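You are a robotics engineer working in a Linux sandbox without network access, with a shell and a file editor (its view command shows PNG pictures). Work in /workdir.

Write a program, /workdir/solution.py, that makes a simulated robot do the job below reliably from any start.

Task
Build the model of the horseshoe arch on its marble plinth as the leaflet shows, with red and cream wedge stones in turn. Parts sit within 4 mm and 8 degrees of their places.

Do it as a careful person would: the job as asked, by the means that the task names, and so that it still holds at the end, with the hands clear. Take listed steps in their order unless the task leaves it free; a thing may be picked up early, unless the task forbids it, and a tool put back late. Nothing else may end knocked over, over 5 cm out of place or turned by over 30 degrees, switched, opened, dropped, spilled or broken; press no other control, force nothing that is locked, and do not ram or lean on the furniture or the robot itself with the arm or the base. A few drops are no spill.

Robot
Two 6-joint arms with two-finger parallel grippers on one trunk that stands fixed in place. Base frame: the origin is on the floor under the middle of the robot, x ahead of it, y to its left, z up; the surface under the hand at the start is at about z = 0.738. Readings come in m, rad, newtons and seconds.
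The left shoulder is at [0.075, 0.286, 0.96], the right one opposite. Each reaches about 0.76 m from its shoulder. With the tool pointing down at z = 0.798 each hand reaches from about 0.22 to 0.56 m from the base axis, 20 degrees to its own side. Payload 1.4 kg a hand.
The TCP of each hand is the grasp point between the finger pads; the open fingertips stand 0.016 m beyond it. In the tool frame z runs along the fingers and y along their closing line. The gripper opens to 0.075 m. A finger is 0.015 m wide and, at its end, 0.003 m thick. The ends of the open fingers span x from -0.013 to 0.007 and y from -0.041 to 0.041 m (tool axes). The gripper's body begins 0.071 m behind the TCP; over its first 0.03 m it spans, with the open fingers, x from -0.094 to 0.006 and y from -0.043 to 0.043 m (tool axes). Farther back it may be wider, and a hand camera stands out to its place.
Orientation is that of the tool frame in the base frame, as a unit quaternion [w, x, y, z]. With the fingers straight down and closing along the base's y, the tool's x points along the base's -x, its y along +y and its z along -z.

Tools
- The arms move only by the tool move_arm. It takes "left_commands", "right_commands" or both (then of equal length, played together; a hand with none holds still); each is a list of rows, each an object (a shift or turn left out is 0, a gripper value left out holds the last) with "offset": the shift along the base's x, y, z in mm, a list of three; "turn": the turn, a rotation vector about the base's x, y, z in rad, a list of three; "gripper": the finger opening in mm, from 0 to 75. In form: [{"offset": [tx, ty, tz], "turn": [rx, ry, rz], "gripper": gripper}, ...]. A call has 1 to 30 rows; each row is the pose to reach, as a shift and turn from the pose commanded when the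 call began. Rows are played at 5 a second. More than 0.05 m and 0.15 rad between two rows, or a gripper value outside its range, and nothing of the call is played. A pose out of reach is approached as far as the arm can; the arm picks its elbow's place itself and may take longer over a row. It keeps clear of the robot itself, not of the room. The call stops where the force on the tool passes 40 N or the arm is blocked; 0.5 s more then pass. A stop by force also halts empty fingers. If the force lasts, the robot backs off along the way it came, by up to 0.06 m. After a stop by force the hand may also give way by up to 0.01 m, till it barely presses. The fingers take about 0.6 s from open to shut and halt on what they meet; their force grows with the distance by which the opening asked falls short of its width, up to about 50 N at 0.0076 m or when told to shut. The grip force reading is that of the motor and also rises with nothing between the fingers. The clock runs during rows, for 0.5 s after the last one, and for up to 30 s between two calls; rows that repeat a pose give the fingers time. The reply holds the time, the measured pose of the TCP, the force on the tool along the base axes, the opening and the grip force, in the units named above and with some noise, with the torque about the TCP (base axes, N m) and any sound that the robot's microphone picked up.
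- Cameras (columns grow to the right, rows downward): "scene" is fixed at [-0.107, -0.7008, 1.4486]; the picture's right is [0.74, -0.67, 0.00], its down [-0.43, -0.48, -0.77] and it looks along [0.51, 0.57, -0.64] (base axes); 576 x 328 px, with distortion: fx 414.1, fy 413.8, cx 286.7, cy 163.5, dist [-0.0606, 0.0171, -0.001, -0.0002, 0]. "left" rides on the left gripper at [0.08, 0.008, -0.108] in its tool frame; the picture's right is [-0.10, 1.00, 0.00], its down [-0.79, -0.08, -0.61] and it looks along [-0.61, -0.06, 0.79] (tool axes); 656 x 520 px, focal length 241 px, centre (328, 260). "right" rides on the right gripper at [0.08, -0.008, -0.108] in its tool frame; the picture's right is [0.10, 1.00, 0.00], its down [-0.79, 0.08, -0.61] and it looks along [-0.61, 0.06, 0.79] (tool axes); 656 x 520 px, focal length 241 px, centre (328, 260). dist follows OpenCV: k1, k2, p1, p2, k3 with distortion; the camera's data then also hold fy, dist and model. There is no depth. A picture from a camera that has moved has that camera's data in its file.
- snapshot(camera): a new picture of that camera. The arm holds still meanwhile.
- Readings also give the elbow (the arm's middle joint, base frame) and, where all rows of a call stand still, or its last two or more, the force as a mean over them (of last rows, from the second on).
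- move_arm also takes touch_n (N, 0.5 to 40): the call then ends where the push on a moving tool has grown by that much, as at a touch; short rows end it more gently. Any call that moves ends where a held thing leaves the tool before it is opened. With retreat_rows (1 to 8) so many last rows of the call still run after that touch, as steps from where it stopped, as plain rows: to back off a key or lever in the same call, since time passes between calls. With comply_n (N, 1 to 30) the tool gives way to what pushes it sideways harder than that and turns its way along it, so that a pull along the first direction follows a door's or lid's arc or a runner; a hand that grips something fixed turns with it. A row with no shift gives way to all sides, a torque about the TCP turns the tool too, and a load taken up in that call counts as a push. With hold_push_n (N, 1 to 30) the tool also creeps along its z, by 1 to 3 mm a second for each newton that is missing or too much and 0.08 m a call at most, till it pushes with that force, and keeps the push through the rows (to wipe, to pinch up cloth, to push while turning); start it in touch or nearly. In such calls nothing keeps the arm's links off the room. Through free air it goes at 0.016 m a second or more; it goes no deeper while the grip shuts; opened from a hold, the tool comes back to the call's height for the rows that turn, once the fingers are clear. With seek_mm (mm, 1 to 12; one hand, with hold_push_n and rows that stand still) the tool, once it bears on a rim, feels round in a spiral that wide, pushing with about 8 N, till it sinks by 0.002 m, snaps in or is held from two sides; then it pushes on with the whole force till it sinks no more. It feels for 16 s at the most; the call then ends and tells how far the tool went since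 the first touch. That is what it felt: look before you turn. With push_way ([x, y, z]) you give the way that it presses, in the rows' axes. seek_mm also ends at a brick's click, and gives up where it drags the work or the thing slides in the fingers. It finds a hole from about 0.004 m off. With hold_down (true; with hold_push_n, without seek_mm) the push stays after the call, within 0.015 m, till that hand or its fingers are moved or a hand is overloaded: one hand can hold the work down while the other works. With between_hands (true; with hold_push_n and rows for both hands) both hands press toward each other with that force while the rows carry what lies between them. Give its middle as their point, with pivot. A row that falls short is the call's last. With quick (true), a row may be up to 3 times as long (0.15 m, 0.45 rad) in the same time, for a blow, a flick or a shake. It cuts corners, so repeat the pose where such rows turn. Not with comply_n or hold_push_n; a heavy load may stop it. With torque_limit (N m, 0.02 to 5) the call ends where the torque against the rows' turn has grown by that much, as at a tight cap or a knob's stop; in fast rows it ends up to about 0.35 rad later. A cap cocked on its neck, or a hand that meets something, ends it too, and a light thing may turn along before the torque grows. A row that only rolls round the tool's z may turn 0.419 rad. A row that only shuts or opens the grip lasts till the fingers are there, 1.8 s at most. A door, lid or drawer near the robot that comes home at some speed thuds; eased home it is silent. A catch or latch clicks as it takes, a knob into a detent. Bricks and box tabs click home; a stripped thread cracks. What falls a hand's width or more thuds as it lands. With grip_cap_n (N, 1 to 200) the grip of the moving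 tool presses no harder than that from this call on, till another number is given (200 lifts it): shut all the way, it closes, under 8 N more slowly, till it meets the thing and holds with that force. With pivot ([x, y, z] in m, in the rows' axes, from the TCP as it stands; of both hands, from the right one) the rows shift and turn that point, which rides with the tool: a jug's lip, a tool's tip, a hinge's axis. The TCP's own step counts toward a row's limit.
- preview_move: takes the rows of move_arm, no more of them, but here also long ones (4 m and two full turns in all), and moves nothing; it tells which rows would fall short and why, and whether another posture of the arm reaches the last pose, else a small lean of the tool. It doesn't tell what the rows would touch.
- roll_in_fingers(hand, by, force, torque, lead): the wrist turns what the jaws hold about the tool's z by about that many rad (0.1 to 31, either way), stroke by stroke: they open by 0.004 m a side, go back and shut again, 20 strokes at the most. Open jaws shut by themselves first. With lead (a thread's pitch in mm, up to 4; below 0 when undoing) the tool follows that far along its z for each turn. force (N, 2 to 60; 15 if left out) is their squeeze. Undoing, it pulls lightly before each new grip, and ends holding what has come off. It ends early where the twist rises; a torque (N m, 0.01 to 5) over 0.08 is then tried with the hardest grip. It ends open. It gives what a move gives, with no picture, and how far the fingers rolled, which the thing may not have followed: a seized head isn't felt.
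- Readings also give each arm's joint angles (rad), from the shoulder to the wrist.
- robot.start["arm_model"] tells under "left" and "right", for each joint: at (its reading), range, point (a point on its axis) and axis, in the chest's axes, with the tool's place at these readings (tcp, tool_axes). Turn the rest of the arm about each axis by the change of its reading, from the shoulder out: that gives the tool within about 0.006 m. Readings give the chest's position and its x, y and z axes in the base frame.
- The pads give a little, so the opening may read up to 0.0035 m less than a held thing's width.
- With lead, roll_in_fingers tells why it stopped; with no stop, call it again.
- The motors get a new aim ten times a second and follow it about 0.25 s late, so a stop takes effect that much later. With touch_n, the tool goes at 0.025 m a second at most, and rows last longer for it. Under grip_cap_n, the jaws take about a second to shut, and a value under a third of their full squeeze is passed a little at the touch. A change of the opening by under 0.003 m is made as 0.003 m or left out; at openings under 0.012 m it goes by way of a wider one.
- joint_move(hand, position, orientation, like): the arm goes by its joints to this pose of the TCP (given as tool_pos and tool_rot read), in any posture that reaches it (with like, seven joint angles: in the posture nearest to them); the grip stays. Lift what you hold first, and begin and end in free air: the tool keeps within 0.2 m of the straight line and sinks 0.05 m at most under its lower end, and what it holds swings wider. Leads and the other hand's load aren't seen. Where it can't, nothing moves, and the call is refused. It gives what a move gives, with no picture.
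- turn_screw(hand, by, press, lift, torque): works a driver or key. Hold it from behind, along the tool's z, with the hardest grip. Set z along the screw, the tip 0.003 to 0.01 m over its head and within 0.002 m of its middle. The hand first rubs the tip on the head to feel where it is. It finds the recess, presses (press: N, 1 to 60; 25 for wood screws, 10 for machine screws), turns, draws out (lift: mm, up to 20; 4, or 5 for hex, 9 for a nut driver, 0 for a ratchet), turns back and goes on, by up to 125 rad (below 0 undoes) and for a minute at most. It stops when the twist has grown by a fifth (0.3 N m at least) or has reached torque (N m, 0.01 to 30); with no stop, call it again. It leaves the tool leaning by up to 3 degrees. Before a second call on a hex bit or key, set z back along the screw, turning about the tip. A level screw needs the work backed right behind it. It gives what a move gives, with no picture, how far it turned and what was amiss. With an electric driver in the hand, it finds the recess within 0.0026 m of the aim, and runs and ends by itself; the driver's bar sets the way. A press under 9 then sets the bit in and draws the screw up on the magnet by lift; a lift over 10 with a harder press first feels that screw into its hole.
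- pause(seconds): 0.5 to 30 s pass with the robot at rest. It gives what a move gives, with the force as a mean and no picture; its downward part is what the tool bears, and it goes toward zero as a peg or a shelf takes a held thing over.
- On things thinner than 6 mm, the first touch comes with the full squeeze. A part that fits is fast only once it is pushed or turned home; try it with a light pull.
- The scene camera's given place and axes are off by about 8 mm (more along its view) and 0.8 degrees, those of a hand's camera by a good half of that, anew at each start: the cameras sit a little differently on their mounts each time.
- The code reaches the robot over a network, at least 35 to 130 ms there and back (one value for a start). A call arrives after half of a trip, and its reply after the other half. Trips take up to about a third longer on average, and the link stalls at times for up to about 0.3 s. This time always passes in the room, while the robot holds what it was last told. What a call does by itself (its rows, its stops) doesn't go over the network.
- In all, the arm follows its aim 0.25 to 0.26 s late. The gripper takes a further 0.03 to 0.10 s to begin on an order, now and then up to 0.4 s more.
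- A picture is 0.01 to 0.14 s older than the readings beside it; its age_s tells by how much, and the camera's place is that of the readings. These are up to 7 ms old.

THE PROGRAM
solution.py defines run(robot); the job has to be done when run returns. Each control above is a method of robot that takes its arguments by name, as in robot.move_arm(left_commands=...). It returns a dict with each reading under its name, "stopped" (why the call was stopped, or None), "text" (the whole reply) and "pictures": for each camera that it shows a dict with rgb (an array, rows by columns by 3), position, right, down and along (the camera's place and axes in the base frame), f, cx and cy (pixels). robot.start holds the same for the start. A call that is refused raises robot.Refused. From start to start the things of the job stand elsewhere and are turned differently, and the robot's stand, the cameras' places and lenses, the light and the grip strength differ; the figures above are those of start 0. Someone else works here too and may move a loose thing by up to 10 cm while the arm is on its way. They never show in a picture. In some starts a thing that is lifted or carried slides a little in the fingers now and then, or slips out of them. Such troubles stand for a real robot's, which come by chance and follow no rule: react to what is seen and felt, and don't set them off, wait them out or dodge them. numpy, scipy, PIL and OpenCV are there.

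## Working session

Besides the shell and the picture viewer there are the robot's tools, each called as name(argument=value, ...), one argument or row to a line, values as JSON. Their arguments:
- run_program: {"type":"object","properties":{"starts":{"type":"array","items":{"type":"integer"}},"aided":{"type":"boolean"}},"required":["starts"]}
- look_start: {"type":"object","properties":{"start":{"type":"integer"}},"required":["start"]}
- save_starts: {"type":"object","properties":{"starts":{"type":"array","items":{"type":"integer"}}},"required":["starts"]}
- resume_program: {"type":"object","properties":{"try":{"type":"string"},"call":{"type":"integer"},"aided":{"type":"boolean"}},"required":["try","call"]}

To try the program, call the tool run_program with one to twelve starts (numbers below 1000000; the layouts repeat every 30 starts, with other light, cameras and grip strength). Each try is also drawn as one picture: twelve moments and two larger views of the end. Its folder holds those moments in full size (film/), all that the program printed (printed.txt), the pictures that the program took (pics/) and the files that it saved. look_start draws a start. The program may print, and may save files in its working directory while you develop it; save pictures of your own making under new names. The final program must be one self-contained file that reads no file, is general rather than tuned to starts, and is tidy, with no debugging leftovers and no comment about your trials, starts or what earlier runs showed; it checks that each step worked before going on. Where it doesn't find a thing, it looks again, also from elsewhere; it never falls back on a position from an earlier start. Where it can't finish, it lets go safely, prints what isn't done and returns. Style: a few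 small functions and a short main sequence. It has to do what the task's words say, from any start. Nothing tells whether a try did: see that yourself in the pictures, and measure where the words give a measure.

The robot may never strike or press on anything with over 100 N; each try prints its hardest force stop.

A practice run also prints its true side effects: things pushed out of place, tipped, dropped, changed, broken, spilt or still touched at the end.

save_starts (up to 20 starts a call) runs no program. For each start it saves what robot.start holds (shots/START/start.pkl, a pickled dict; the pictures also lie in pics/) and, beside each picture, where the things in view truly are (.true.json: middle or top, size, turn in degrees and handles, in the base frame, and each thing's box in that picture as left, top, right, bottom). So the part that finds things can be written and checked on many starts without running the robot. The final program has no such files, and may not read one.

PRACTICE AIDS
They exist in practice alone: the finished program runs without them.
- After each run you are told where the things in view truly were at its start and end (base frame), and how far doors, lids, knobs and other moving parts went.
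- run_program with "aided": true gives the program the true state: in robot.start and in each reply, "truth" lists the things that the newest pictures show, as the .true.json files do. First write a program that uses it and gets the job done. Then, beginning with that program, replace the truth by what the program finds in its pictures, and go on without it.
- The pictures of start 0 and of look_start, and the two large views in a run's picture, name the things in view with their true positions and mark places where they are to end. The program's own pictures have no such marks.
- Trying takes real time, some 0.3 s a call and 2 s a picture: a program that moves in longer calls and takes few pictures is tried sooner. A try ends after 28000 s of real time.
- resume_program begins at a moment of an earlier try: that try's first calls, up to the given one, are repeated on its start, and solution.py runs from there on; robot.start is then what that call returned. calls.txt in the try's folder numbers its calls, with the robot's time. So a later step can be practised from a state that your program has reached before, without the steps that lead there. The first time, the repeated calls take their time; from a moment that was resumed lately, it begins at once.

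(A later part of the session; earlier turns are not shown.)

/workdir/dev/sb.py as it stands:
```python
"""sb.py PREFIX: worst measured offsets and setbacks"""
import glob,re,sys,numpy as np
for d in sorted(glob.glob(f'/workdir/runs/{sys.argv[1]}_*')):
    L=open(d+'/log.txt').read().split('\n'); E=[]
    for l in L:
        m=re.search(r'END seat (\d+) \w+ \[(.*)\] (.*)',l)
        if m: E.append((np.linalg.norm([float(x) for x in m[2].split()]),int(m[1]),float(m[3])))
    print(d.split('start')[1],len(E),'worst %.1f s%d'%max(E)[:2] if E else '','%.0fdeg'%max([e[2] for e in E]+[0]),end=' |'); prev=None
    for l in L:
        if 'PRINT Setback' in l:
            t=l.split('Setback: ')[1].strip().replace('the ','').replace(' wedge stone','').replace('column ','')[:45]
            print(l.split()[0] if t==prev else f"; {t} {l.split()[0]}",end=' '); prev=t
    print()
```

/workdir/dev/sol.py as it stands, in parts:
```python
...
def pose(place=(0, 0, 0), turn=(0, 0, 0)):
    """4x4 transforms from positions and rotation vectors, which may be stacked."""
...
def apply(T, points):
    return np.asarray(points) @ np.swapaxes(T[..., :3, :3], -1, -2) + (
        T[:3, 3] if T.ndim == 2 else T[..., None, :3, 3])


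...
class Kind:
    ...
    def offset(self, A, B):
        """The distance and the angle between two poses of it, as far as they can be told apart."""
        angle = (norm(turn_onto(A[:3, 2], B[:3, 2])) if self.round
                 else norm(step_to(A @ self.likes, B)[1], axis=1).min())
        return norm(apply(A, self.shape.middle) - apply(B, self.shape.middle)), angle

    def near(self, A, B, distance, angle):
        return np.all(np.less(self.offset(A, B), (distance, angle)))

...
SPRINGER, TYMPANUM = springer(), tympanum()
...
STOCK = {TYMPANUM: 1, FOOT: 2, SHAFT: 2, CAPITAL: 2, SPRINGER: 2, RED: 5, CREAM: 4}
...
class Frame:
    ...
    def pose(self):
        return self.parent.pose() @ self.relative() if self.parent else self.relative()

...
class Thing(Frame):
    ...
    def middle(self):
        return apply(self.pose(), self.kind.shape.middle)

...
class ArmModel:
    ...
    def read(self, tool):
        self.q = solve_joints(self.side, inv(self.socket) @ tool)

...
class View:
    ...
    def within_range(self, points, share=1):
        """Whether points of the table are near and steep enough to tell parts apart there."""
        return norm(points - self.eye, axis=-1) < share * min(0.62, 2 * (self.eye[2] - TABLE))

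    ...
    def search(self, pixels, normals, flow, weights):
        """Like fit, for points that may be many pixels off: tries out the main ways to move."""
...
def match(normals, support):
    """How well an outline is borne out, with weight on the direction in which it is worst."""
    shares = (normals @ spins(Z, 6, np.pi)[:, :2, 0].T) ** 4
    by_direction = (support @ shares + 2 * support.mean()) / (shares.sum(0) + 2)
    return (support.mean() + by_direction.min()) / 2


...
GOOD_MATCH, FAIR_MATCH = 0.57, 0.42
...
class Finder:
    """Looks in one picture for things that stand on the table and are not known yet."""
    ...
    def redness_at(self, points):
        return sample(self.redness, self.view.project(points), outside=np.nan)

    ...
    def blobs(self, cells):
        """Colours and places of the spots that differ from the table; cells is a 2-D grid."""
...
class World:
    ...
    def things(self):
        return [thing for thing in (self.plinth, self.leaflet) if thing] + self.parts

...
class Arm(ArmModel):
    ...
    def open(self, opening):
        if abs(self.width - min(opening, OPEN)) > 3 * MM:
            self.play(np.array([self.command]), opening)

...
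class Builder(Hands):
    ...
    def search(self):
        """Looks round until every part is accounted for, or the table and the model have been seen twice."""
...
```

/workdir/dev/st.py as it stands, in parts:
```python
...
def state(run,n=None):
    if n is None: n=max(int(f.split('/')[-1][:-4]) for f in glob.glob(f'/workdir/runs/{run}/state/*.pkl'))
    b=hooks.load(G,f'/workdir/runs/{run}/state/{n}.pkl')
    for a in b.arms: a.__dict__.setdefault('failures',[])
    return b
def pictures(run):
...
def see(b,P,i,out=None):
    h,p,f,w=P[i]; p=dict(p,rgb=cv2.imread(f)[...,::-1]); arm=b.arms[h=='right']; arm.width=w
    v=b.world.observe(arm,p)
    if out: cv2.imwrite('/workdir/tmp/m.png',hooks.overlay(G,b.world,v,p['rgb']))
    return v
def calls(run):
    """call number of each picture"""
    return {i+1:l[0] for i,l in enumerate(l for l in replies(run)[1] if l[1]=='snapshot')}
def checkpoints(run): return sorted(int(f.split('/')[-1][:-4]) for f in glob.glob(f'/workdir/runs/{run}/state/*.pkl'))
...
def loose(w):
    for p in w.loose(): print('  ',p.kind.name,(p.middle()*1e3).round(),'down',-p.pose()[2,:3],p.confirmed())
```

View /workdir/tmp/m.png

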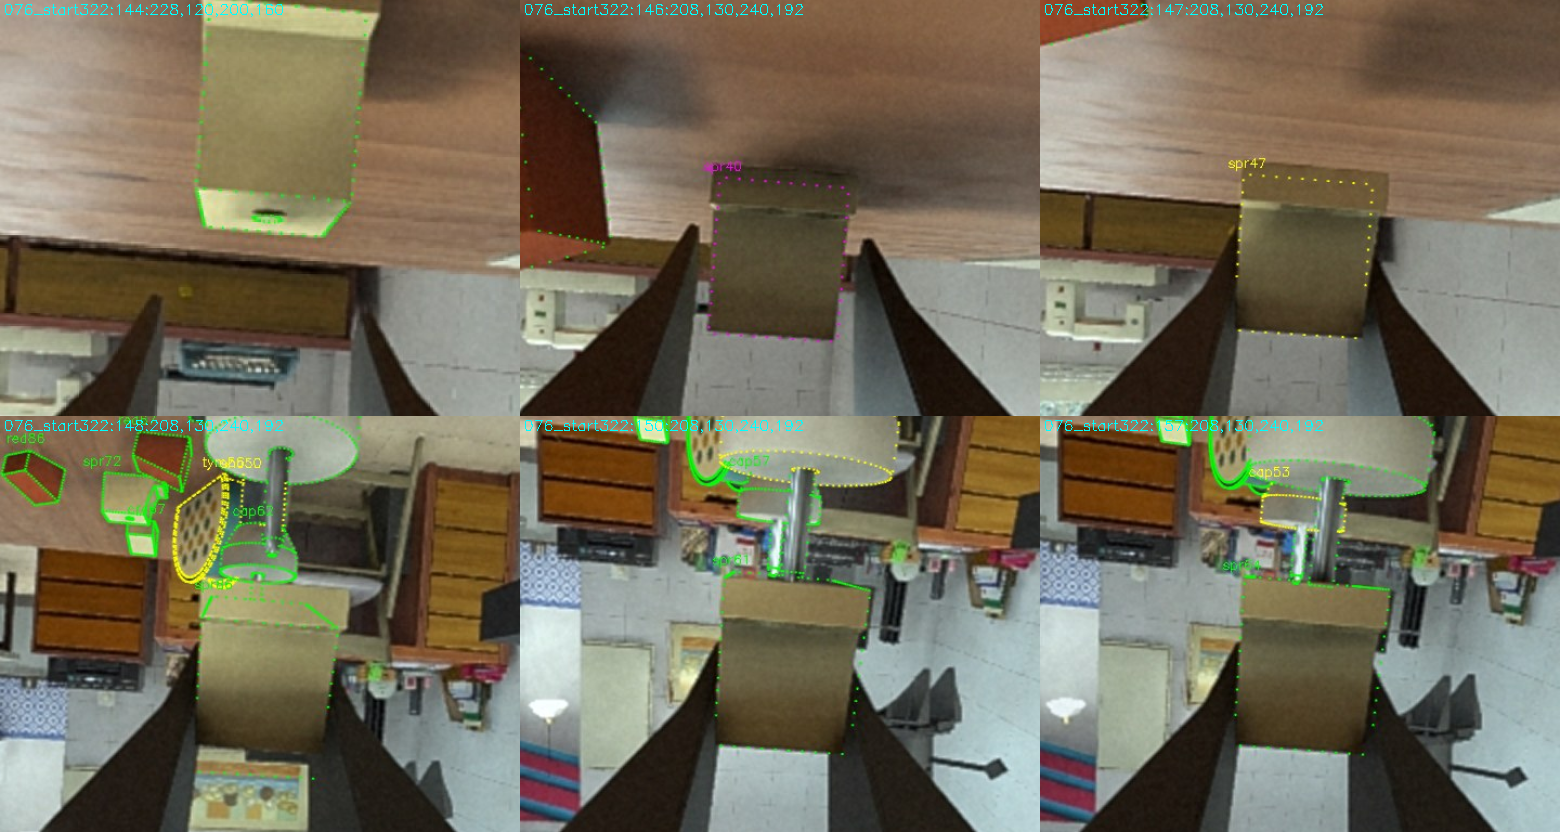

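```bash
cd /workdir/dev; export OMP_NUM_THREADS=1; sed -n 135,291p src/30_belief.py; ls ../runs/076_start322/state | sort -n | tr '\n' ' '; grep -n "def springer" -A16 src/20_parts.py; grep -n "^SPRINGER" -A5 src/20_parts.py
```

```text
        self.belief.loosen(self.offsets, 0.4 * travel)
        self.belief.loosen(self.base.slot, 0.15 * travel + 8 * strain)
        self.pictured_at = self.q

    def rough(self):
        """Whether no picture has told the arm's errors yet."""
        J = self.camera.motion()[3:5]
        return np.trace(J @ self.belief.cov @ J.T) > 0.02 ** 2

    def links(self, q):
        bent = q + sag(self.side, q.reshape(-1, 6)[-1]) + self.belief.mean[self.offsets]
        return self.base.pose() @ link_poses(self.side, bent)

    def links_now(self):
        key = self.q.tobytes() + self.belief.mean.tobytes()
        if key != self.cache[0]:
            self.cache = key, self.links(self.q + self.belief.mean[self.slack])
        return self.cache[1]

    def pose(self):
        return self.links_now()[-1]

    def motion(self):
        J, links = self.base.motion(), self.links_now()[:6]
        axes = np.einsum("ijk,ik->ij", links[:, :3, :3], joint_axes(self.side)[:6])
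        J[:, self.offsets] = J[:, self.slack] = np.c_[np.cross(links[:, :3, 3], axes), axes].T
        return J

    def joints_for(self, T):
        """The readings at which the tool truly has the poses T, the sag left aside."""
        return solve_joints(self.side, inv(self.base.pose()) @ T) - self.belief.mean[self.offsets]

    def blinds(self):
        """The shapes of the hand, with their poses, that block its own camera's view."""
        return [(PALM, self.pose())] + [
            (shape, self.pose() @ pose(s * self.width / 2 * Y)) for s, shape in FINGERS.items()]


# ---------------------------------------------------------------- pictures

CHANNELS = np.float32([[0.3, 0.59, 0.11], [0.8, -0.8, 0], [0.4, 0.4, -0.8]])


def sample(image, pixels, method=cv2.INTER_LINEAR, outside=0):
    pixels = pixels.astype(np.float32)
    return cv2.remap(image, pixels[..., 0], pixels[..., 1], method, borderValue=outside)


class View:
    """A picture of a hand camera, prepared for finding edges and colours in it."""

    def __init__(self, picture, arm):
        self.arm, self.f = arm, picture["f"]
        self.centre = np.array([picture["cx"], picture["cy"]]) - 0.5
        rgb = cv2.GaussianBlur(np.float32(picture["rgb"]), (0, 0), 0.6)
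        image = cv2.transform(rgb, CHANNELS)
        usual = np.median(image[:len(image) // 2, :, 0])
        gain, self.light = np.clip(130 / usual, 1, 2), image[..., 0] / usual
        self.slopes = [cv2.Sobel(image, -1, *way, scale=gain / 8) for way in ((1, 0), (0, 1))]
        red, green, blue = cv2.split(cv2.GaussianBlur(np.log(rgb + 10), (0, 0), 0.8))
        self.redness, self.warmth = red - green, red - blue
        self.refresh()

    def refresh(self):
        self.camera = self.arm.camera.pose()
        self.eye = self.camera[:3, 3]

    def project(self, points):
        local = (points - self.eye) @ self.camera[:3, :3]
        return local[..., :2] / local[..., 2:].clip(min=1e-3) * self.f + self.centre

    def shows(self, points):
        return (np.abs(self.project(points) - self.centre) < self.centre - 5).all(-1)

    def within_range(self, points, share=1):
        """Whether points of the table are near and steep enough to tell parts apart there."""
        return norm(points - self.eye, axis=-1) < share * min(0.62, 2 * (self.eye[2] - TABLE))

    def flow(self, points):
        """How the pixels of the points move for each of the six parts of a world twist."""
        local = (points - self.eye) @ self.camera[:3, :3]
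        right_down, along = self.camera[:3, :2].T, self.camera[:3, 2]
        shift = (right_down - (local[:, :2] / local[:, 2:])[..., None] * along) * self.f / local[:, 2:, None]
        return np.concatenate([shift, np.cross(points[:, None], shift)], 2)

    def outline(self, shape, T, blinds, most):
        """Pixels, normals and flow of the edge points in sight, and the share that is in sight."""
        facing = shape.edges_seen(apply(inv(T), self.eye))
        seen = facing[self.shows(apply(T, shape.points[facing]))]
        for blind, back in blinds:
            margin = 0.3 * MM if blind in FINGERS.values() else -0.8 * MM  # parts that touch share their edges
            seen = seen[~blind.hides(apply(back, self.eye), apply(back @ T, shape.points[seen]), margin)]
        share = len(seen) / max(len(facing), 1)
        seen = seen[np.linspace(0, len(seen) - 1, min(len(seen), most)).astype(int)]
        points = apply(T, shape.points[seen])
        flow = self.flow(points)
        along = unit(np.einsum("ijk,ik->ij", flow[..., :3], shape.tangents[seen] @ T[:3, :3].T))
        return self.project(points), along[:, ::-1] * (-1, 1), flow, share

    def slope_across(self, pixels, normals, method=cv2.INTER_CUBIC):
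        return sum(sample(self.slopes[i], pixels, method) * normals[:, None, i, None] for i in (0, 1))

    def nearest_edges(self, pixels, normals, reach):
        """For each point, the distance along its normal to the likeliest edge, and its clearness."""
        steps = span(2.5 * reach + 1, 0.5)
        slope = self.slope_across(pixels[:, None] + normals[:, None] * steps[:, None], normals)
        size = norm(slope, axis=2)
        before, peak, after = size[:, :-2], size[:, 1:-1], size[:, 2:]
        offset = steps[1:-1] + 0.25 * (after - before) / np.maximum(2 * peak - before - after, 1e-6)
        offset += 0.16 * np.sign(slope[:, 1:-1, 0])  # blur pushes an edge toward its dark side
        clearness = np.where((peak >= before) & (peak > after), peak ** 2 / (peak ** 2 + 25), 0)
        best = np.arange(len(pixels)), (clearness * np.exp(-0.5 * (offset / reach) ** 2)
                                        * peak ** 0.3).argmax(1)
        return offset[best] * (clearness[best] > 0), clearness[best]

    def fit(self, pixels, normals, flow, weights, z, reaches):
        """Moves the points, by flow @ z with z of unit prior, onto edges.

        Gives z, its information matrix, and how well an edge bears out each point.
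        """
        across = np.einsum("ijk,ij->ik", flow, normals)
        for reach in reaches:
            offset, clearness = self.nearest_edges(pixels + flow @ z, normals, reach)
            wanted = offset + across @ z
            for _ in range(3):
                miss = (wanted - across @ z) / reach
                trust = weights * clearness / (1 + 2 * miss ** 2) ** 2 / (0.3 * reach) ** 2
                information = across.T * trust @ across + np.eye(len(z))
                z = np.linalg.solve(information, across.T @ (trust * wanted))
        return z, information, clearness * np.exp(-0.5 * ((wanted - across @ z) / 0.7) ** 2)

    def search(self, pixels, normals, flow, weights):
        """Like fit, for points that may be many pixels off: tries out the main ways to move."""
        thin = slice(None, None, len(pixels) // 250 + 1)
        pixels, normals, flow, weights = pixels[thin], normals[thin], flow[thin], weights[thin] * thin.step
        _, sizes, ways = np.linalg.svd(flow.reshape(-1, flow.shape[2]), full_matrices=False)
        sizes, ways = sizes[:12] / np.sqrt(len(pixels)), ways[:12]
        if sizes[0] < 1.2:
            return np.zeros(flow.shape[2])
        flow = flow @ ways.T
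        tries = RANDOM.normal(0, 1.3, (int(min(15 * np.prod(1 + sizes[:3]), 4000)), len(ways)))
        tries[:, 3:] = tries[0] = 0
        size = norm(self.slope_across(pixels[:, None] + np.swapaxes(flow @ tries.T, 1, 2), normals,
                                      cv2.INTER_LINEAR), axis=2)
        starts = [0, *np.argsort(-(size / (size + 8)).mean(0))[:10]]
        reaches = [r for r in (6, 6, 4, 4, 3, 2, 1.5, 1) if r < max(sizes[0], 3.5)]
        fits = [self.fit(pixels, normals, flow, weights, tries[i], reaches) for i in starts]
        return max(fits, key=lambda fit: fit[2].mean() - 0.002 * fit[0] @ fit[0])[0] @ ways


def match(normals, support):
    """How well an outline is borne out, with weight on the direction in which it is worst."""
    shares = (normals @ spins(Z, 6, np.pi)[:, :2, 0].T) ** 4
    by_direction = (support @ shares + 2 * support.mean()) / (shares.sum(0) + 2)
    return (support.mean() + by_direction.min()) / 2


0.pkl 221.pkl 233.pkl 267.pkl 292.pkl 308.pkl 326.pkl 336.pkl 358.pkl 366.pkl 386.pkl 404.pkl 409.pkl 419.pkl 441.pkl 449.pkl 466.pkl 483.pkl 493.pkl 514.pkl 525.pkl 527.pkl 533.pkl 549.pkl 561.pkl 589.pkl 599.pkl 611.pkl 623.pkl 637.pkl 649.pkl 661.pkl 683.pkl 695.pkl 705.pkl 719.pkl 731.pkl 73:def springer():
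74-    side = np.array([(23, 0), (23, 36), (-16.4, 36), (-16.9, 29), (-18.3, 22), (-20.7, 15),
75-                     (-24, 8), (-32, 8), (-32, 0)])
76-    pieces = [prism(side[i], -15, 15) for i in ([0, 1, 2, 4], [0, 4, 6], [0, 6, 7, 8])]
77-    grips = [((1, 0, 20), Y, 30, 0), ((2, 0, 28), Y, 30, 0.3), ((3, 0, 31), X, 40.5, 1.5),
78-             ((-12, 0, 28), Y, 30, 2), ((18, 0, 28), Y, 30, 2)]
79-    return Kind("springer block", Shape([prism(side, -15, 15)], bore(36), pieces),
80-                downs=(-Z, X, Z, Y, -Y, (-28, 0, 15.6)), steady=5, grips=grips, weight=1.05)
81-
82-
83-def tympanum():
84-    def disc(radius):
85-        low = np.arcsin(ARCH_CENTRE / radius)
86-        a = np.linspace(-low, np.pi + low, 40)
87-        return np.c_[radius * np.cos(a), ARCH_CENTRE + radius * np.sin(a)]
88-
89-    bodies = [prism(disc(61.4), -18.45, -15.9), prism(disc(55), -15.9, 15.9),
110:SPRINGER, TYMPANUM = springer(), tympanum()
111-RED, CREAM = wedge("red wedge stone", "red"), wedge("cream wedge stone", "pale")
112-STONES = (RED, CREAM)
113-STOCK = {TYMPANUM: 1, FOOT: 2, SHAFT: 2, CAPITAL: 2, SPRINGER: 2, RED: 5, CREAM: 4}
114-PLINTH = Kind("marble plinth", colour="black", likes=spins(Z, 2), shape=Shape(
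115-    [box((-129.7, 129.7), (-49.3, 49.3), (0, 21))]  # the bevel makes it look lower than it is
```

```bash
cd /workdir/dev; export OMP_NUM_THREADS=1; cat > t40.py <<'E'
from st import *
run='076_start322'
P=pictures(run); C=calls(run)
b=state(run,514); w=b.world
sp=[p for p in w.loose(SPRINGER)][0]
print('judged',sp.judged_from, sp.middle(), np.degrees(np.arctan2(sp.pose()[1,0],sp.pose()[0,0])), len(sp.seen_from), w.upset)
op=Finder.part
def part(self,place,lyings,may):
    r=op(self,place,lyings,may)
    print('  part at',(place*1e3).round(),'->',round(r[0],2),r[1] and r[1].name,r[1] and (apply(r[2],r[1].shape.middle)*1e3).round(), r[1] and np.degrees(np.arctan2(r[2][1,0],r[2][0,0])).round(),r[3])
    return r
Finder.part=part
for i in (144,145,146):
    v=see(b,P,i)
    print(i,sp.match,sp.share,v.within_range(sp.middle(),0.85),norm(sp.middle()-v.eye))
    f=Finder(v,[t for t in w.things() if t is not sp])
    print('  blobs',[(c,(p*1e3).round()) for c,p in f.blobs(w.cells)])
    f.part(sp.middle(),[(SPRINGER,SPRINGER.rests[0])],False)
E
python t40.py
```

```text
judged inf [0.6 0.3 0.8] 0.3154064910958167 48 True
144 None 0.0 False 0.6778576206036879
  blobs []
  part at [591. 289. 756.] -> 0 None None None 0
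145 None 0.0 False 0.6755440933634328
  blobs []
  part at [591. 289. 756.] -> 0 None None None 0
146 None 0.0 False 0.6758529802469851
  blobs []
  part at [591. 289. 756.] -> 0 None None None 0
```

```bash
cd /workdir/dev; export OMP_NUM_THREADS=1; sed -i 's/sp=\[p for p in w.loose(SPRINGER)\]\[0\]/sp=[p for p in w.loose(SPRINGER) if p.middle()[1]<0][0]/' t40.py; python t40.py; sed -n 1,72p src/20_parts.py;  sed -n 89,135p src/20_parts.py
```

```text
judged 0.4667210853964492 [ 0.7 -0.4  0.8] 179.927863346704 7 True
144 0.6539368093745009 1.0 False 0.156311195534966
  blobs []
  part at [ 746. -381.  756.] -> 0.8 springer block [ 731. -381.  756.] 1.0 1.0
145 0.4189693291923866 1.0 False 0.14640627880605167
  blobs []
  part at [ 746. -381.  756.] -> 0.67 springer block [ 732. -381.  756.] 0.0 1.0
146 0.4003722412544785 1.0 False 0.14857002748421363
  blobs []
  part at [ 746. -381.  756.] -> 0.65 springer block [ 731. -381.  756.] 1.0 1.0
# ---------------------------------------------------------------- the kit

ROD_X, ROD_TOP, PLINTH_TOP = 72, 160, 22
ARCH_CENTRE, STONE_RADIUS = 27.5, 74.1  # above the tympanum's foot; of a wedge's middle
PINCH = np.array([-0.5, 0, 11]) * MM  # the point of the tool frame that is put on a part's grip
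POINTING_DOWN = pose(turn=np.pi * Y)


class Kind:
    """A kind of thing: its shape and colour, how it can lie and how it can be held.

    weight: in newtons
    likes:  turns that leave it looking the same
    downs:  its directions that can point down on the table, the usual one first
    steady: in how many of these it can be set down
    grips:  (point between the pads, closing direction, width, cost); those that cost
            2 or more only serve to bring it to a better place on the table
    """

    def __init__(self, name, shape, colour="pale", likes=spins(Z, 1), downs=(-Z,), steady=1, grips=(), weight=0):
        self.name, self.shape, self.colour, self.likes, self.weight = name, shape, colour, likes, weight
        self.round, self.steady = len(likes) > 2, steady
        self.clearness = {"teal": 0.75, "black": 0.9}.get(colour, 1)  # dark things show fewer edges
        self.rests = [self.resting(unit(np.array(down, float))) for down in downs]
        grasps = [(pose(np.multiply(point, MM), turn_onto(Y, closing)) @ lean @ POINTING_DOWN
                   @ flip @ pose(-PINCH), width * MM, cost)
                  for point, closing, width, cost in grips
                  for lean, flip in product(spins(Y, 60), spins(Z, 1 if len(likes) > 1 else 2))]
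        self.grasps, self.widths, self.costs = (np.array([g[i] for g in grasps]) for i in range(3))
        self.margins = np.ones(len(grasps))

    def offset(self, A, B):
        """The distance and the angle between two poses of it, as far as they can be told apart."""
        angle = (norm(turn_onto(A[:3, 2], B[:3, 2])) if self.round
                 else norm(step_to(A @ self.likes, B)[1], axis=1).min())
        return norm(apply(A, self.shape.middle) - apply(B, self.shape.middle)), angle

    def near(self, A, B, distance, angle):
        return np.all(np.less(self.offset(A, B), (distance, angle)))

    def held_by(self, grasp, width):
        """This kind with one more grasp: the one by which a hand holds it now, which needs less margin."""
        closing = np.abs(self.grasps[self.costs < 2, :3, 1] @ grasp[:3, 1]).max()
        kind = copy(self)
        kind.grasps, kind.widths = np.r_[self.grasps, [grasp]], np.r_[self.widths, width]
        kind.costs = np.r_[self.costs, 1.5 if self.round or closing > 0.985 else 3]
        kind.margins = np.r_[self.margins, 0.5]
        return kind

    def lies_flat(self, T):
        return any(((T @ self.likes)[:, 2, :3] @ rest[2, :3]).max() > 0.9999 for rest in self.rests)

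    def resting(self, down):
        """The pose in which it lies on the table over the origin with that direction down."""
        T = pose(turn=turn_onto(down, -Z))
        x, y, _ = apply(T, self.shape.middle)
        return moved(T, [-x, -y, TABLE - apply(T, self.shape.corners)[:, 2].min()])


def bore(height):
    rims = lathe([(3.3, 0), (3.3, height)], sides=16)
    return [line_on(np.r_[rim, rim[:1]], normal) for rim, normal in zip(rims, (-Z, Z))]


def turned_part(name, profile, width, heights, downs, steady, weight):
    grips = [((0, 0, z), Y, width, 0.1 * i) for i, z in enumerate(heights)]
    grips += [((share * width, 0, z), Y, width, cost)
              for share, z, cost in ((-0.13, heights[-1], 1), (0.26, 4, 3))]
    shape = Shape([lathe(profile)], bore(profile[-1][1]))
    return Kind(name, shape, likes=spins(Z, 24), downs=downs, steady=steady, grips=grips, weight=weight)


    bodies = [prism(disc(61.4), -18.45, -15.9), prism(disc(55), -15.9, 15.9),
              prism(disc(61.4), 15.9, 18.45)]
    borders = [line_on(ring, face) for ring, face in zip(prism(disc(56.7), -18.45, 18.45), (-Y, Y))]
    grips = [((0, 0, 58), Y, 36.9, 0), ((0, 0, 70), Y, 36.9, 0.4), ((-20, 0, 68), Y, 36.9, 2)]
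    return Kind("tympanum panel", Shape(bodies, borders), "teal", spins(Z, 2), (-Z, Y), grips=grips, weight=1.87)


def wedge(name, colour):
    side = [(-9.4, -19.45), (9.4, -19.45), (16.3, 19.45), (-16.3, 19.45)]
    grips = [((0, 0, 4), Y, 30, 0), ((0, 0, 9), Y, 30, 0.2), ((0, 0, 13), Y, 30, 0.8), ((0, 0, 13), X, 32, 3)]
    for s in (1, -1):
        grips += [((5 * s, 0, 11), Y, 30, 0.5), ((3.5 * s, 0, 14), Y, 30, 0.9), ((8 * s, 0, 14), Y, 30, 1),
                  ((3 * s, 6, 0), Z, 38.9, 2), ((3 * s, 6, 0), -Z, 38.9, 2)]
    return Kind(name, Shape([prism(side, -15, 15)]), colour, spins(Z, 2),
                ((38.9, 0, -6.9), -Z, Y, Z), steady=4, grips=grips, weight=0.68)


FOOT = turned_part("column foot", [(19.6, 0), (19.6, 7.6), (14.5, 16)], 38.5, (7.5, 8.7, 9.8), (-Z, Z, X), 3, 0.46)
SHAFT = turned_part("column shaft", [(11.8, 0), (11.8, 70)], 24, (53, 60), (-Z, X), 2, 0.8)
CAPITAL = turned_part("column capital", [(13.8, 0), (20.75, 12.7), (20.75, 24)], 41, (15, 18),
                      (-Z, Z, X, (12.7, 0, -6.95)), 3, 0.65)
SPRINGER, TYMPANUM = springer(), tympanum()
RED, CREAM = wedge("red wedge stone", "red"), wedge("cream wedge stone", "pale")
STONES = (RED, CREAM)
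STOCK = {TYMPANUM: 1, FOOT: 2, SHAFT: 2, CAPITAL: 2, SPRINGER: 2, RED: 5, CREAM: 4}
PLINTH = Kind("marble plinth", colour="black", likes=spins(Z, 2), shape=Shape(
    [box((-129.7, 129.7), (-49.3, 49.3), (0, 21))]  # the bevel makes it look lower than it is
    + [lathe([(3, 21), (3, ROD_TOP - 4), (1, ROD_TOP)], x, 16) for x in (ROD_X, -ROD_X)]))
ROD = Kind("rod", PLINTH.shape, likes=spins(Z, 24),
           grips=[((0, 0, z), Y, 16, z / 40) for z in (35, 45, 55, 65, 75, 88)])
OUTER_FACE = Kind("outer face of a stone", RED.shape, likes=spins(Z, 2), grips=[((0, 0, 26), Y, 0, 0)])
BESIDE = Kind("floor beside a part", RED.shape, likes=spins(Z, 24), grips=[((0, 0, 11), Y, 0, 0)])
LEAFLET = Kind("leaflet", Shape(
    [], [line_on(np.array([(-97, -210.4, 5), (-97, 210.4, 5), (53.7, 210.4, 265.6),
                           (53.7, -210.4, 265.6), (-97, -210.4, 5)]) * MM, (-0.75 ** 0.5, 0, 0.5))],
    [prism([(-97, 0), (-97, 5), (53.7, 265.6), (97, 0)], -210.4, 210.4)], spacing=8 * MM))


class Seat:
    """A part's place in the plinth's frame, and the ways to bring it there.

    ways:   the part's shifts from the seat on arrival, while aiming and at release, and a cost
    doubts: how far it may shift and turn along its own axes once it is let go, and if it is knocked
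    slack:  how far short of the release it may stop and still end up in its place
    low:    whether it is a stone's seat that can be reached by a level push
    """
```

```bash
cd /workdir/dev; export OMP_NUM_THREADS=1; for r in ../runs/072_* ../runs/075_* ../runs/076_* ../runs/057_*; do [ -f $r/log.txt ] && echo -n "$(basename $r):$(grep -c 'LOW.*marble' $r/log.txt) "; done; echo
cat > t41.py <<'E'
import re,glob,numpy as np,collections
first=collections.defaultdict(list); later=collections.defaultdict(list)
for f in glob.glob('/workdir/runs/07[2356]_*/log.txt')+glob.glob('/workdir/runs/057_*/log.txt'):
    L=open(f).read().split('\n'); cur=None
    for l in L:
        m=re.search(r' pick St\((\w+)',l)
        if m: cur=m.group(1)[:3]; k=0; continue
        if cur and ' pic' in l:
            if ' load ' in l: cur=None; continue
            m=re.search(cur+r' (\d\.\d\d)/(\d\.\d)',l)
            if m: (later if k else first)[cur].append((float(m.group(1)),float(m.group(2)),f.split('/')[3],re.search(r'pic\d+',l).group()))
            k+=1
        elif 'SETBACK' in l: cur=None
for name,d in (('first',first),('later',later)):
    for k,v in d.items():
        a=np.array([x[0] for x in v]); print(name,k,len(a),np.percentile(a,[0,2,5,10,25,50]).round(2),[x for x in sorted(v)[:3]])
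E
python t41.py
```

```text
072_start324:0 072_start325:0 072_start326:0 072_start327:1 072_start328:0 072_start329:0 072_start330:0 072_start331:0 072_start332:0 072_start333:0 072_start334:0 072_start335:1 075_start317:1 075_start322:6 075_start327:0 075_start335:1 075_start65:0 076_start322:3 076_start327:3 076_start335:77 076_start65:0 057_start312:0 057_start313:0 057_start314:0 057_start315:0 057_start316:1 057_start317:1 057_start318:0 057_start319:0 057_start320:0 057_start321:0 057_start322:3 057_start323:0 
first foo 61 [0.59 0.62 0.66 0.73 0.79 0.82] [(0.59, 1.0, '075_start317', 'pic46'), (0.61, 0.3, '057_start313', 'pic26'), (0.65, 1.0, '057_start323', 'pic13')]
first sha 56 [0.49 0.58 0.68 0.68 0.72 0.76] [(0.49, 1.0, '072_start335', 'pic88'), (0.57, 1.0, '057_start319', 'pic27'), (0.68, 1.0, '057_start320', 'pic44')]
first cap 55 [0.61 0.65 0.68 0.68 0.72 0.76] [(0.61, 1.0, '057_start316', 'pic58'), (0.65, 1.0, '072_start335', 'pic112'), (0.67, 1.0, '076_start322', 'pic132')]
first spr 63 [0.19 0.66 0.72 0.73 0.78 0.82] [(0.19, 1.0, '076_start65', 'pic162'), (0.65, 1.0, '076_start322', 'pic144'), (0.71, 1.0, '072_start325', 'pic79')]
first tym 24 [0.54 0.57 0.64 0.86 0.91 0.96] [(0.54, 0.7, '072_start328', 'pic92'), (0.6, 0.8, '057_start319', 'pic85'), (0.86, 0.8, '057_start314', 'pic118')]
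first red 181 [0.2  0.38 0.52 0.6  0.7  0.78] [(0.2, 1.0, '057_start321', 'pic175'), (0.27, 1.0, '057_start321', 'pic179'), (0.3, 1.0, '057_start312', 'pic184')]
first cre 135 [0.25 0.55 0.66 0.69 0.8  0.87] [(0.25, 1.0, '076_start65', 'pic237'), (0.45, 1.0, '057_start316', 'pic168'), (0.5, 1.0, '057_start316', 'pic123')]
later foo 94 [0.31 0.42 0.52 0.57 0.62 0.68] [(0.31, 1.0, '075_start317', 'pic47'), (0.38, 0.7, '057_start322', 'pic74'), (0.43, 0.3, '057_start313', 'pic29')]
later sha 59 [0.29 0.61 0.64 0.67 0.72 0.77] [(0.29, 1.0, '072_start335', 'pic89'), (0.61, 1.0, '057_start314', 'pic9'), (0.61, 1.0, '072_start328', 'pic42')]
later cap 64 [0.34 0.45 0.52 0.57 0.61 0.67] [(0.34, 1.0, '072_start327', 'pic98'), (0.44, 1.0, '057_start316', 'pic59'), (0.48, 1.0, '076_start65', 'pic145')]
later spr 72 [0.4  0.49 0.6  0.63 0.69 0.74] [(0.4, 1.0, '076_start322', 'pic146'), (0.42, 1.0, '076_start322', 'pic145'), (0.59, 0.7, '075_start65', 'pic59')]
later tym 25 [0.66 0.74 0.82 0.84 0.87 0.91] [(0.66, 1.0, '057_start319', 'pic86'), (0.82, 1.0, '057_start314', 'pic119'), (0.84, 1.0, '057_start313', 'pic93')]
later red 205 [0.17 0.48 0.53 0.61 0.7  0.75] [(0.17, 0.2, '072_start332', 'pic154'), (0.42, 1.0, '057_start320', 'pic195'), (0.45, 1.0, '057_start321', 'pic97')]
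later cre 162 [0.51 0.55 0.59 0.64 0.73 0.8 ] [(0.51, 1.0, '072_start324', 'pic120'), (0.52, 1.0, '057_start316', 'pic169'), (0.53, 0.7, '075_start327', 'pic55')]
```

```bash
cd /workdir/dev; export OMP_NUM_THREADS=1; python sb.py 076 | cut -c1-700; grep -h "LOW.*marble" ../runs/07[56]_start322/log.txt ../runs/076_start327/log.txt ../runs/072_start3{27,35}/log.txt | sed -E 's/ +/ /g' | cut -c1-170
```

```text
322 6 worst 1.9 s2 0deg |; hand does not get to its place 221 ; capital had to be shoved 233 ; foot had to be shoved 267 292 ; a pose was out of reach 409 ; springer block slid in fingers 527 533 ; springer block did not go in 549 561 589 599 611 623 637 649 661 683 695 705 719 731 745 
327 18 worst 2.2 s10 3deg |; foot had to be shoved 133 ; red had to be shoved 174 ; cream slipped out of fingers 208 ; capital had to be shoved 399 ; capital slid in fingers 413 
335 0  0deg |; hand does not get to its place 117 129 141 153 165 177 189 201 213 225 237 249 261 273 285 297 ; stopped in row 23 (left hand): arm was blocke 302 
65 18 worst 1.7 s13 1deg |; foot had to be shoved 211 ; hand does not get to its place 237 ; capital had to be shoved 249 ; shaft slipped out of fingers 346 ; shaft is not where it was 382 ; capital slipped out of fingers 429 442 ; model does not show where it was 568 ; red slipped out of fingers 617 637 924 
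 79 167 31 pic29 l off [-0.8 -0. -2.9] [4. 3. 1.] w31.7 n18 mar 0.39/0.8 cre 0.63/0.8 foo 0.69/0.7 LOW marble[623. -3.] 
 112 235 35 pic35 r off [-0.1 0.1 0.4] [-2. 3. 1.] w29.6 n18 mar 0.42/0.8 red 0.69/0.4 cre 0.68/1.0 LOW marble[581. -7.] 
 130 275 37 pic38 l off [0.5 2.1 0.1] [ 1. -2. -2.] w29.8 n18 mar 0.38/0.9 cre 0.59/0.7 foo 0.76/1.0 LOW marble[559. -14.] 
 169 360 43 pic45 l off [-2.3 0.6 -2.3] [ 5. 5. -0.] w29.8 n18 mar 0.31/0.5 foo 0.70/0.6 foo 0.79/1.0 LOW marble[519. -14.] 
 192 413 47 pic50 r off [-1.2 -0.3 -1.1] [-6. 5. -1.] w29.8 n18 mar 0.38/0.8 red 0.69/0.7 cre 0.79/0.8 LOW marble[577. -19.] 
 210 452 49 pic53 l off [-0.2 0.5 -0.4] [ 1. 2. -0.] w29.8 n18 mar 0.39/0.9 cre 0.51/0.6 foo 0.36/0.4 LOW marble[556. -24.] shaft[ 810. -268.] 
 79 163 27 pic29 l off [-0.7 -0.3 -2. ] [ 1. -0. -1.] w31.7 n18 mar 0.39/0.8 cre 0.63/0.8 foo 0.71/0.7 LOW marble[623. -2.] 
 113 232 30 pic35 r off [ 0.5 -0.8 0.9] [ 1. 0. -2.] w29.8 n18 mar 0.41/0.8 red 0.74/0.4 cre 0.75/1.0 LOW marble[580. -5.] 
 131 272 33 pic38 l off [-0.9 -0.1 -0.7] [-0. 2. -1.] w29.6 n18 mar 0.39/0.9 cre 0.60/0.7 foo 0.32/0.3 LOW marble[559. -12.] 
 58 118 22 pic20 l off [ 2.6 -4.2 -0.5] [ 8. -4. -10.] w29.8 n18 mar 0.07/0.9 cre 0.91/0.9 spr 0.66/0.5 LOW marble[572. 110.] 
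 61 127 23 pic21 l off [-1.5 3. 2.4] [-0. -6. 5.] w29.8 n18 mar 0.05/0.5 cre 0.75/0.2 red 0.83/0.6 LOW marble[572. 110.] 
 76 162 25 pic25 l off [-1.1 -0.3 0.2] [ 2. 0. -3.] w30.1 n18 mar 0.36/0.8 cre 0.73/0.5 cre 0.47/0.8 LOW marble[589. 86.] 
 71 156 33 pic24 l off [-0. 0.4 -0.3] [-3. -1. -1.] w29.8 n18 mar 0.40/0.6 red 0.81/0.8 foo 0.80/1.0 LOW marble[574. 111.] 
 69 163 42 pic25 l off [-1. 1. 0.3] [ 4. -0. -2.] w29.6 n18 mar 0.35/0.8 cre 0.65/0.4 sha 0.69/0.7 LOW marble[593. 6.] 
```

```bash
cd /workdir/dev; export OMP_NUM_THREADS=1; cp -r src ../tmp/src_076; cat ed.py; cat > t42.py <<'E'
"""first pictures of picks and other arrivals: would a new judgement replace the part; does the model show"""
from st import *
import re,sys
for run in sys.argv[1:]:
    run=run.split('/')[-1]
    L=open(f'/workdir/runs/{run}/log.txt').read().split('\n'); P=pictures(run); cps=set(checkpoints(run)); n=0; worst=1
    for i,l in enumerate(L):
        m=re.match(r'\s*(\d+)\s+\d+\s+\d+\s+(pick|place) St\((\w+) \[\s*(-?\d+)\.?\s+(-?\d+)\.?\s+(-?\d+)',l)
        if not m or int(m.group(1)) not in cps: continue
        pic=next((re.search(r' pic(\d+)',x) for x in L[i:i+8] if re.search(r' pic(\d+)',x)),None)
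        if not pic: continue
        b=state(run,int(m.group(1))); w=b.world
        at=np.array([float(m.group(k)) for k in (4,5)])/1e3
        c=[p for p in w.loose() if p.kind.name.split()[0]==m.group(3) or p.kind.name.split()[1]==m.group(3)]
        v=see(b,P,int(pic.group(1)))
        s=sum(t.share*(t.match-0.2) for t in w.things() if w.plinth in (t,t.parent) and t.match is not None)
        if s<0: print(run,pic.group(1),m.group(2),'MODEL %.3f'%s,w.plinth.match,w.plinth.share)
        if m.group(2)=='place' or not c: continue
        p=min(c,key=lambda p:norm(p.pose()[:2,3]-at))
        if norm(p.pose()[:2,3]-at)>0.02 or p not in w.parts or (p.match or 0)>0.75: continue
        n+=1
        f=Finder(v,[t for t in w.things() if t is not p])
        if not np.isfinite(f.redness_at(p.middle()[None,None])): continue
        score,kind,T,share=f.part(p.middle(),[(k,r) for k in STOCK if k.colour==p.kind.colour for r in (k.rests if w.upset else k.rests[:1])],w.upset)
        if kind and score>GOOD_MATCH and score>(p.match or 0)-0.03 and not(kind is p.kind and kind.near(p.pose(),T,0.006,0.15)):
            print(run,pic.group(1),p.kind.name,'%.2f'%(p.match or 0),'->',kind.name,'%.2f/%.1f'%(score,share),np.round(kind.offset(p.pose(),T),3)*1e3,w.upset)
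    print(run,'judged',n,flush=True)
E
(timeout 560 python t42.py ../runs/072_start32* ../runs/076_start322 ../runs/076_start65 > ../tmp/a.txt 2>&1 &  timeout 560 python t42.py ../runs/072_start33* ../runs/076_start327 > ../tmp/b.txt 2>&1; wait); cat ../tmp/a.txt ../tmp/b.txt
```

```text
import glob
def F(n): return glob.glob(f'/workdir/dev/src/{n}_*.py')[0] if isinstance(n,int) else n
def sub(p,a,b):
    p=F(p); s=open(p).read(); assert s.count(a)==1,(p,a,s.count(a)); open(p,'w').write(s.replace(a,b))
def between(p,a,b,new):
    p=F(p); s=open(p).read(); assert s.count(a)==1,(a,s.count(a)); i=s.index(a); j=s.index(b,i+1) if b else len(s); open(p,'w').write(s[:i]+new+s[j:])
072_start324 judged 2
072_start325 79 pick MODEL -0.001 0.18180441111810294 0.03759398496240601
072_start325 judged 7
072_start326 judged 6
072_start327 judged 1
072_start328 judged 7
072_start329 123 cream wedge stone 0.66 -> cream wedge stone 0.64/1.0 [   1. 2790.] False
072_start329 judged 5
076_start322 144 springer block 0.65 -> springer block 0.80/1.0 [  15. 3129.] True
076_start322 judged 3
076_start65 judged 8
072_start330 judged 3
072_start331 judged 5
072_start332 judged 9
072_start333 judged 7
072_start334 210 cream wedge stone 0.62 -> cream wedge stone 0.65/1.0 [  2. 186.] True
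072_start334 236 pick MODEL -0.002 0.1512753818322389 0.03441682600382409
072_start334 judged 5
072_start335 70 pick MODEL -0.003 0.16603578729539892 0.08237232289950576
072_start335 judged 5
076_start327 judged 9
```

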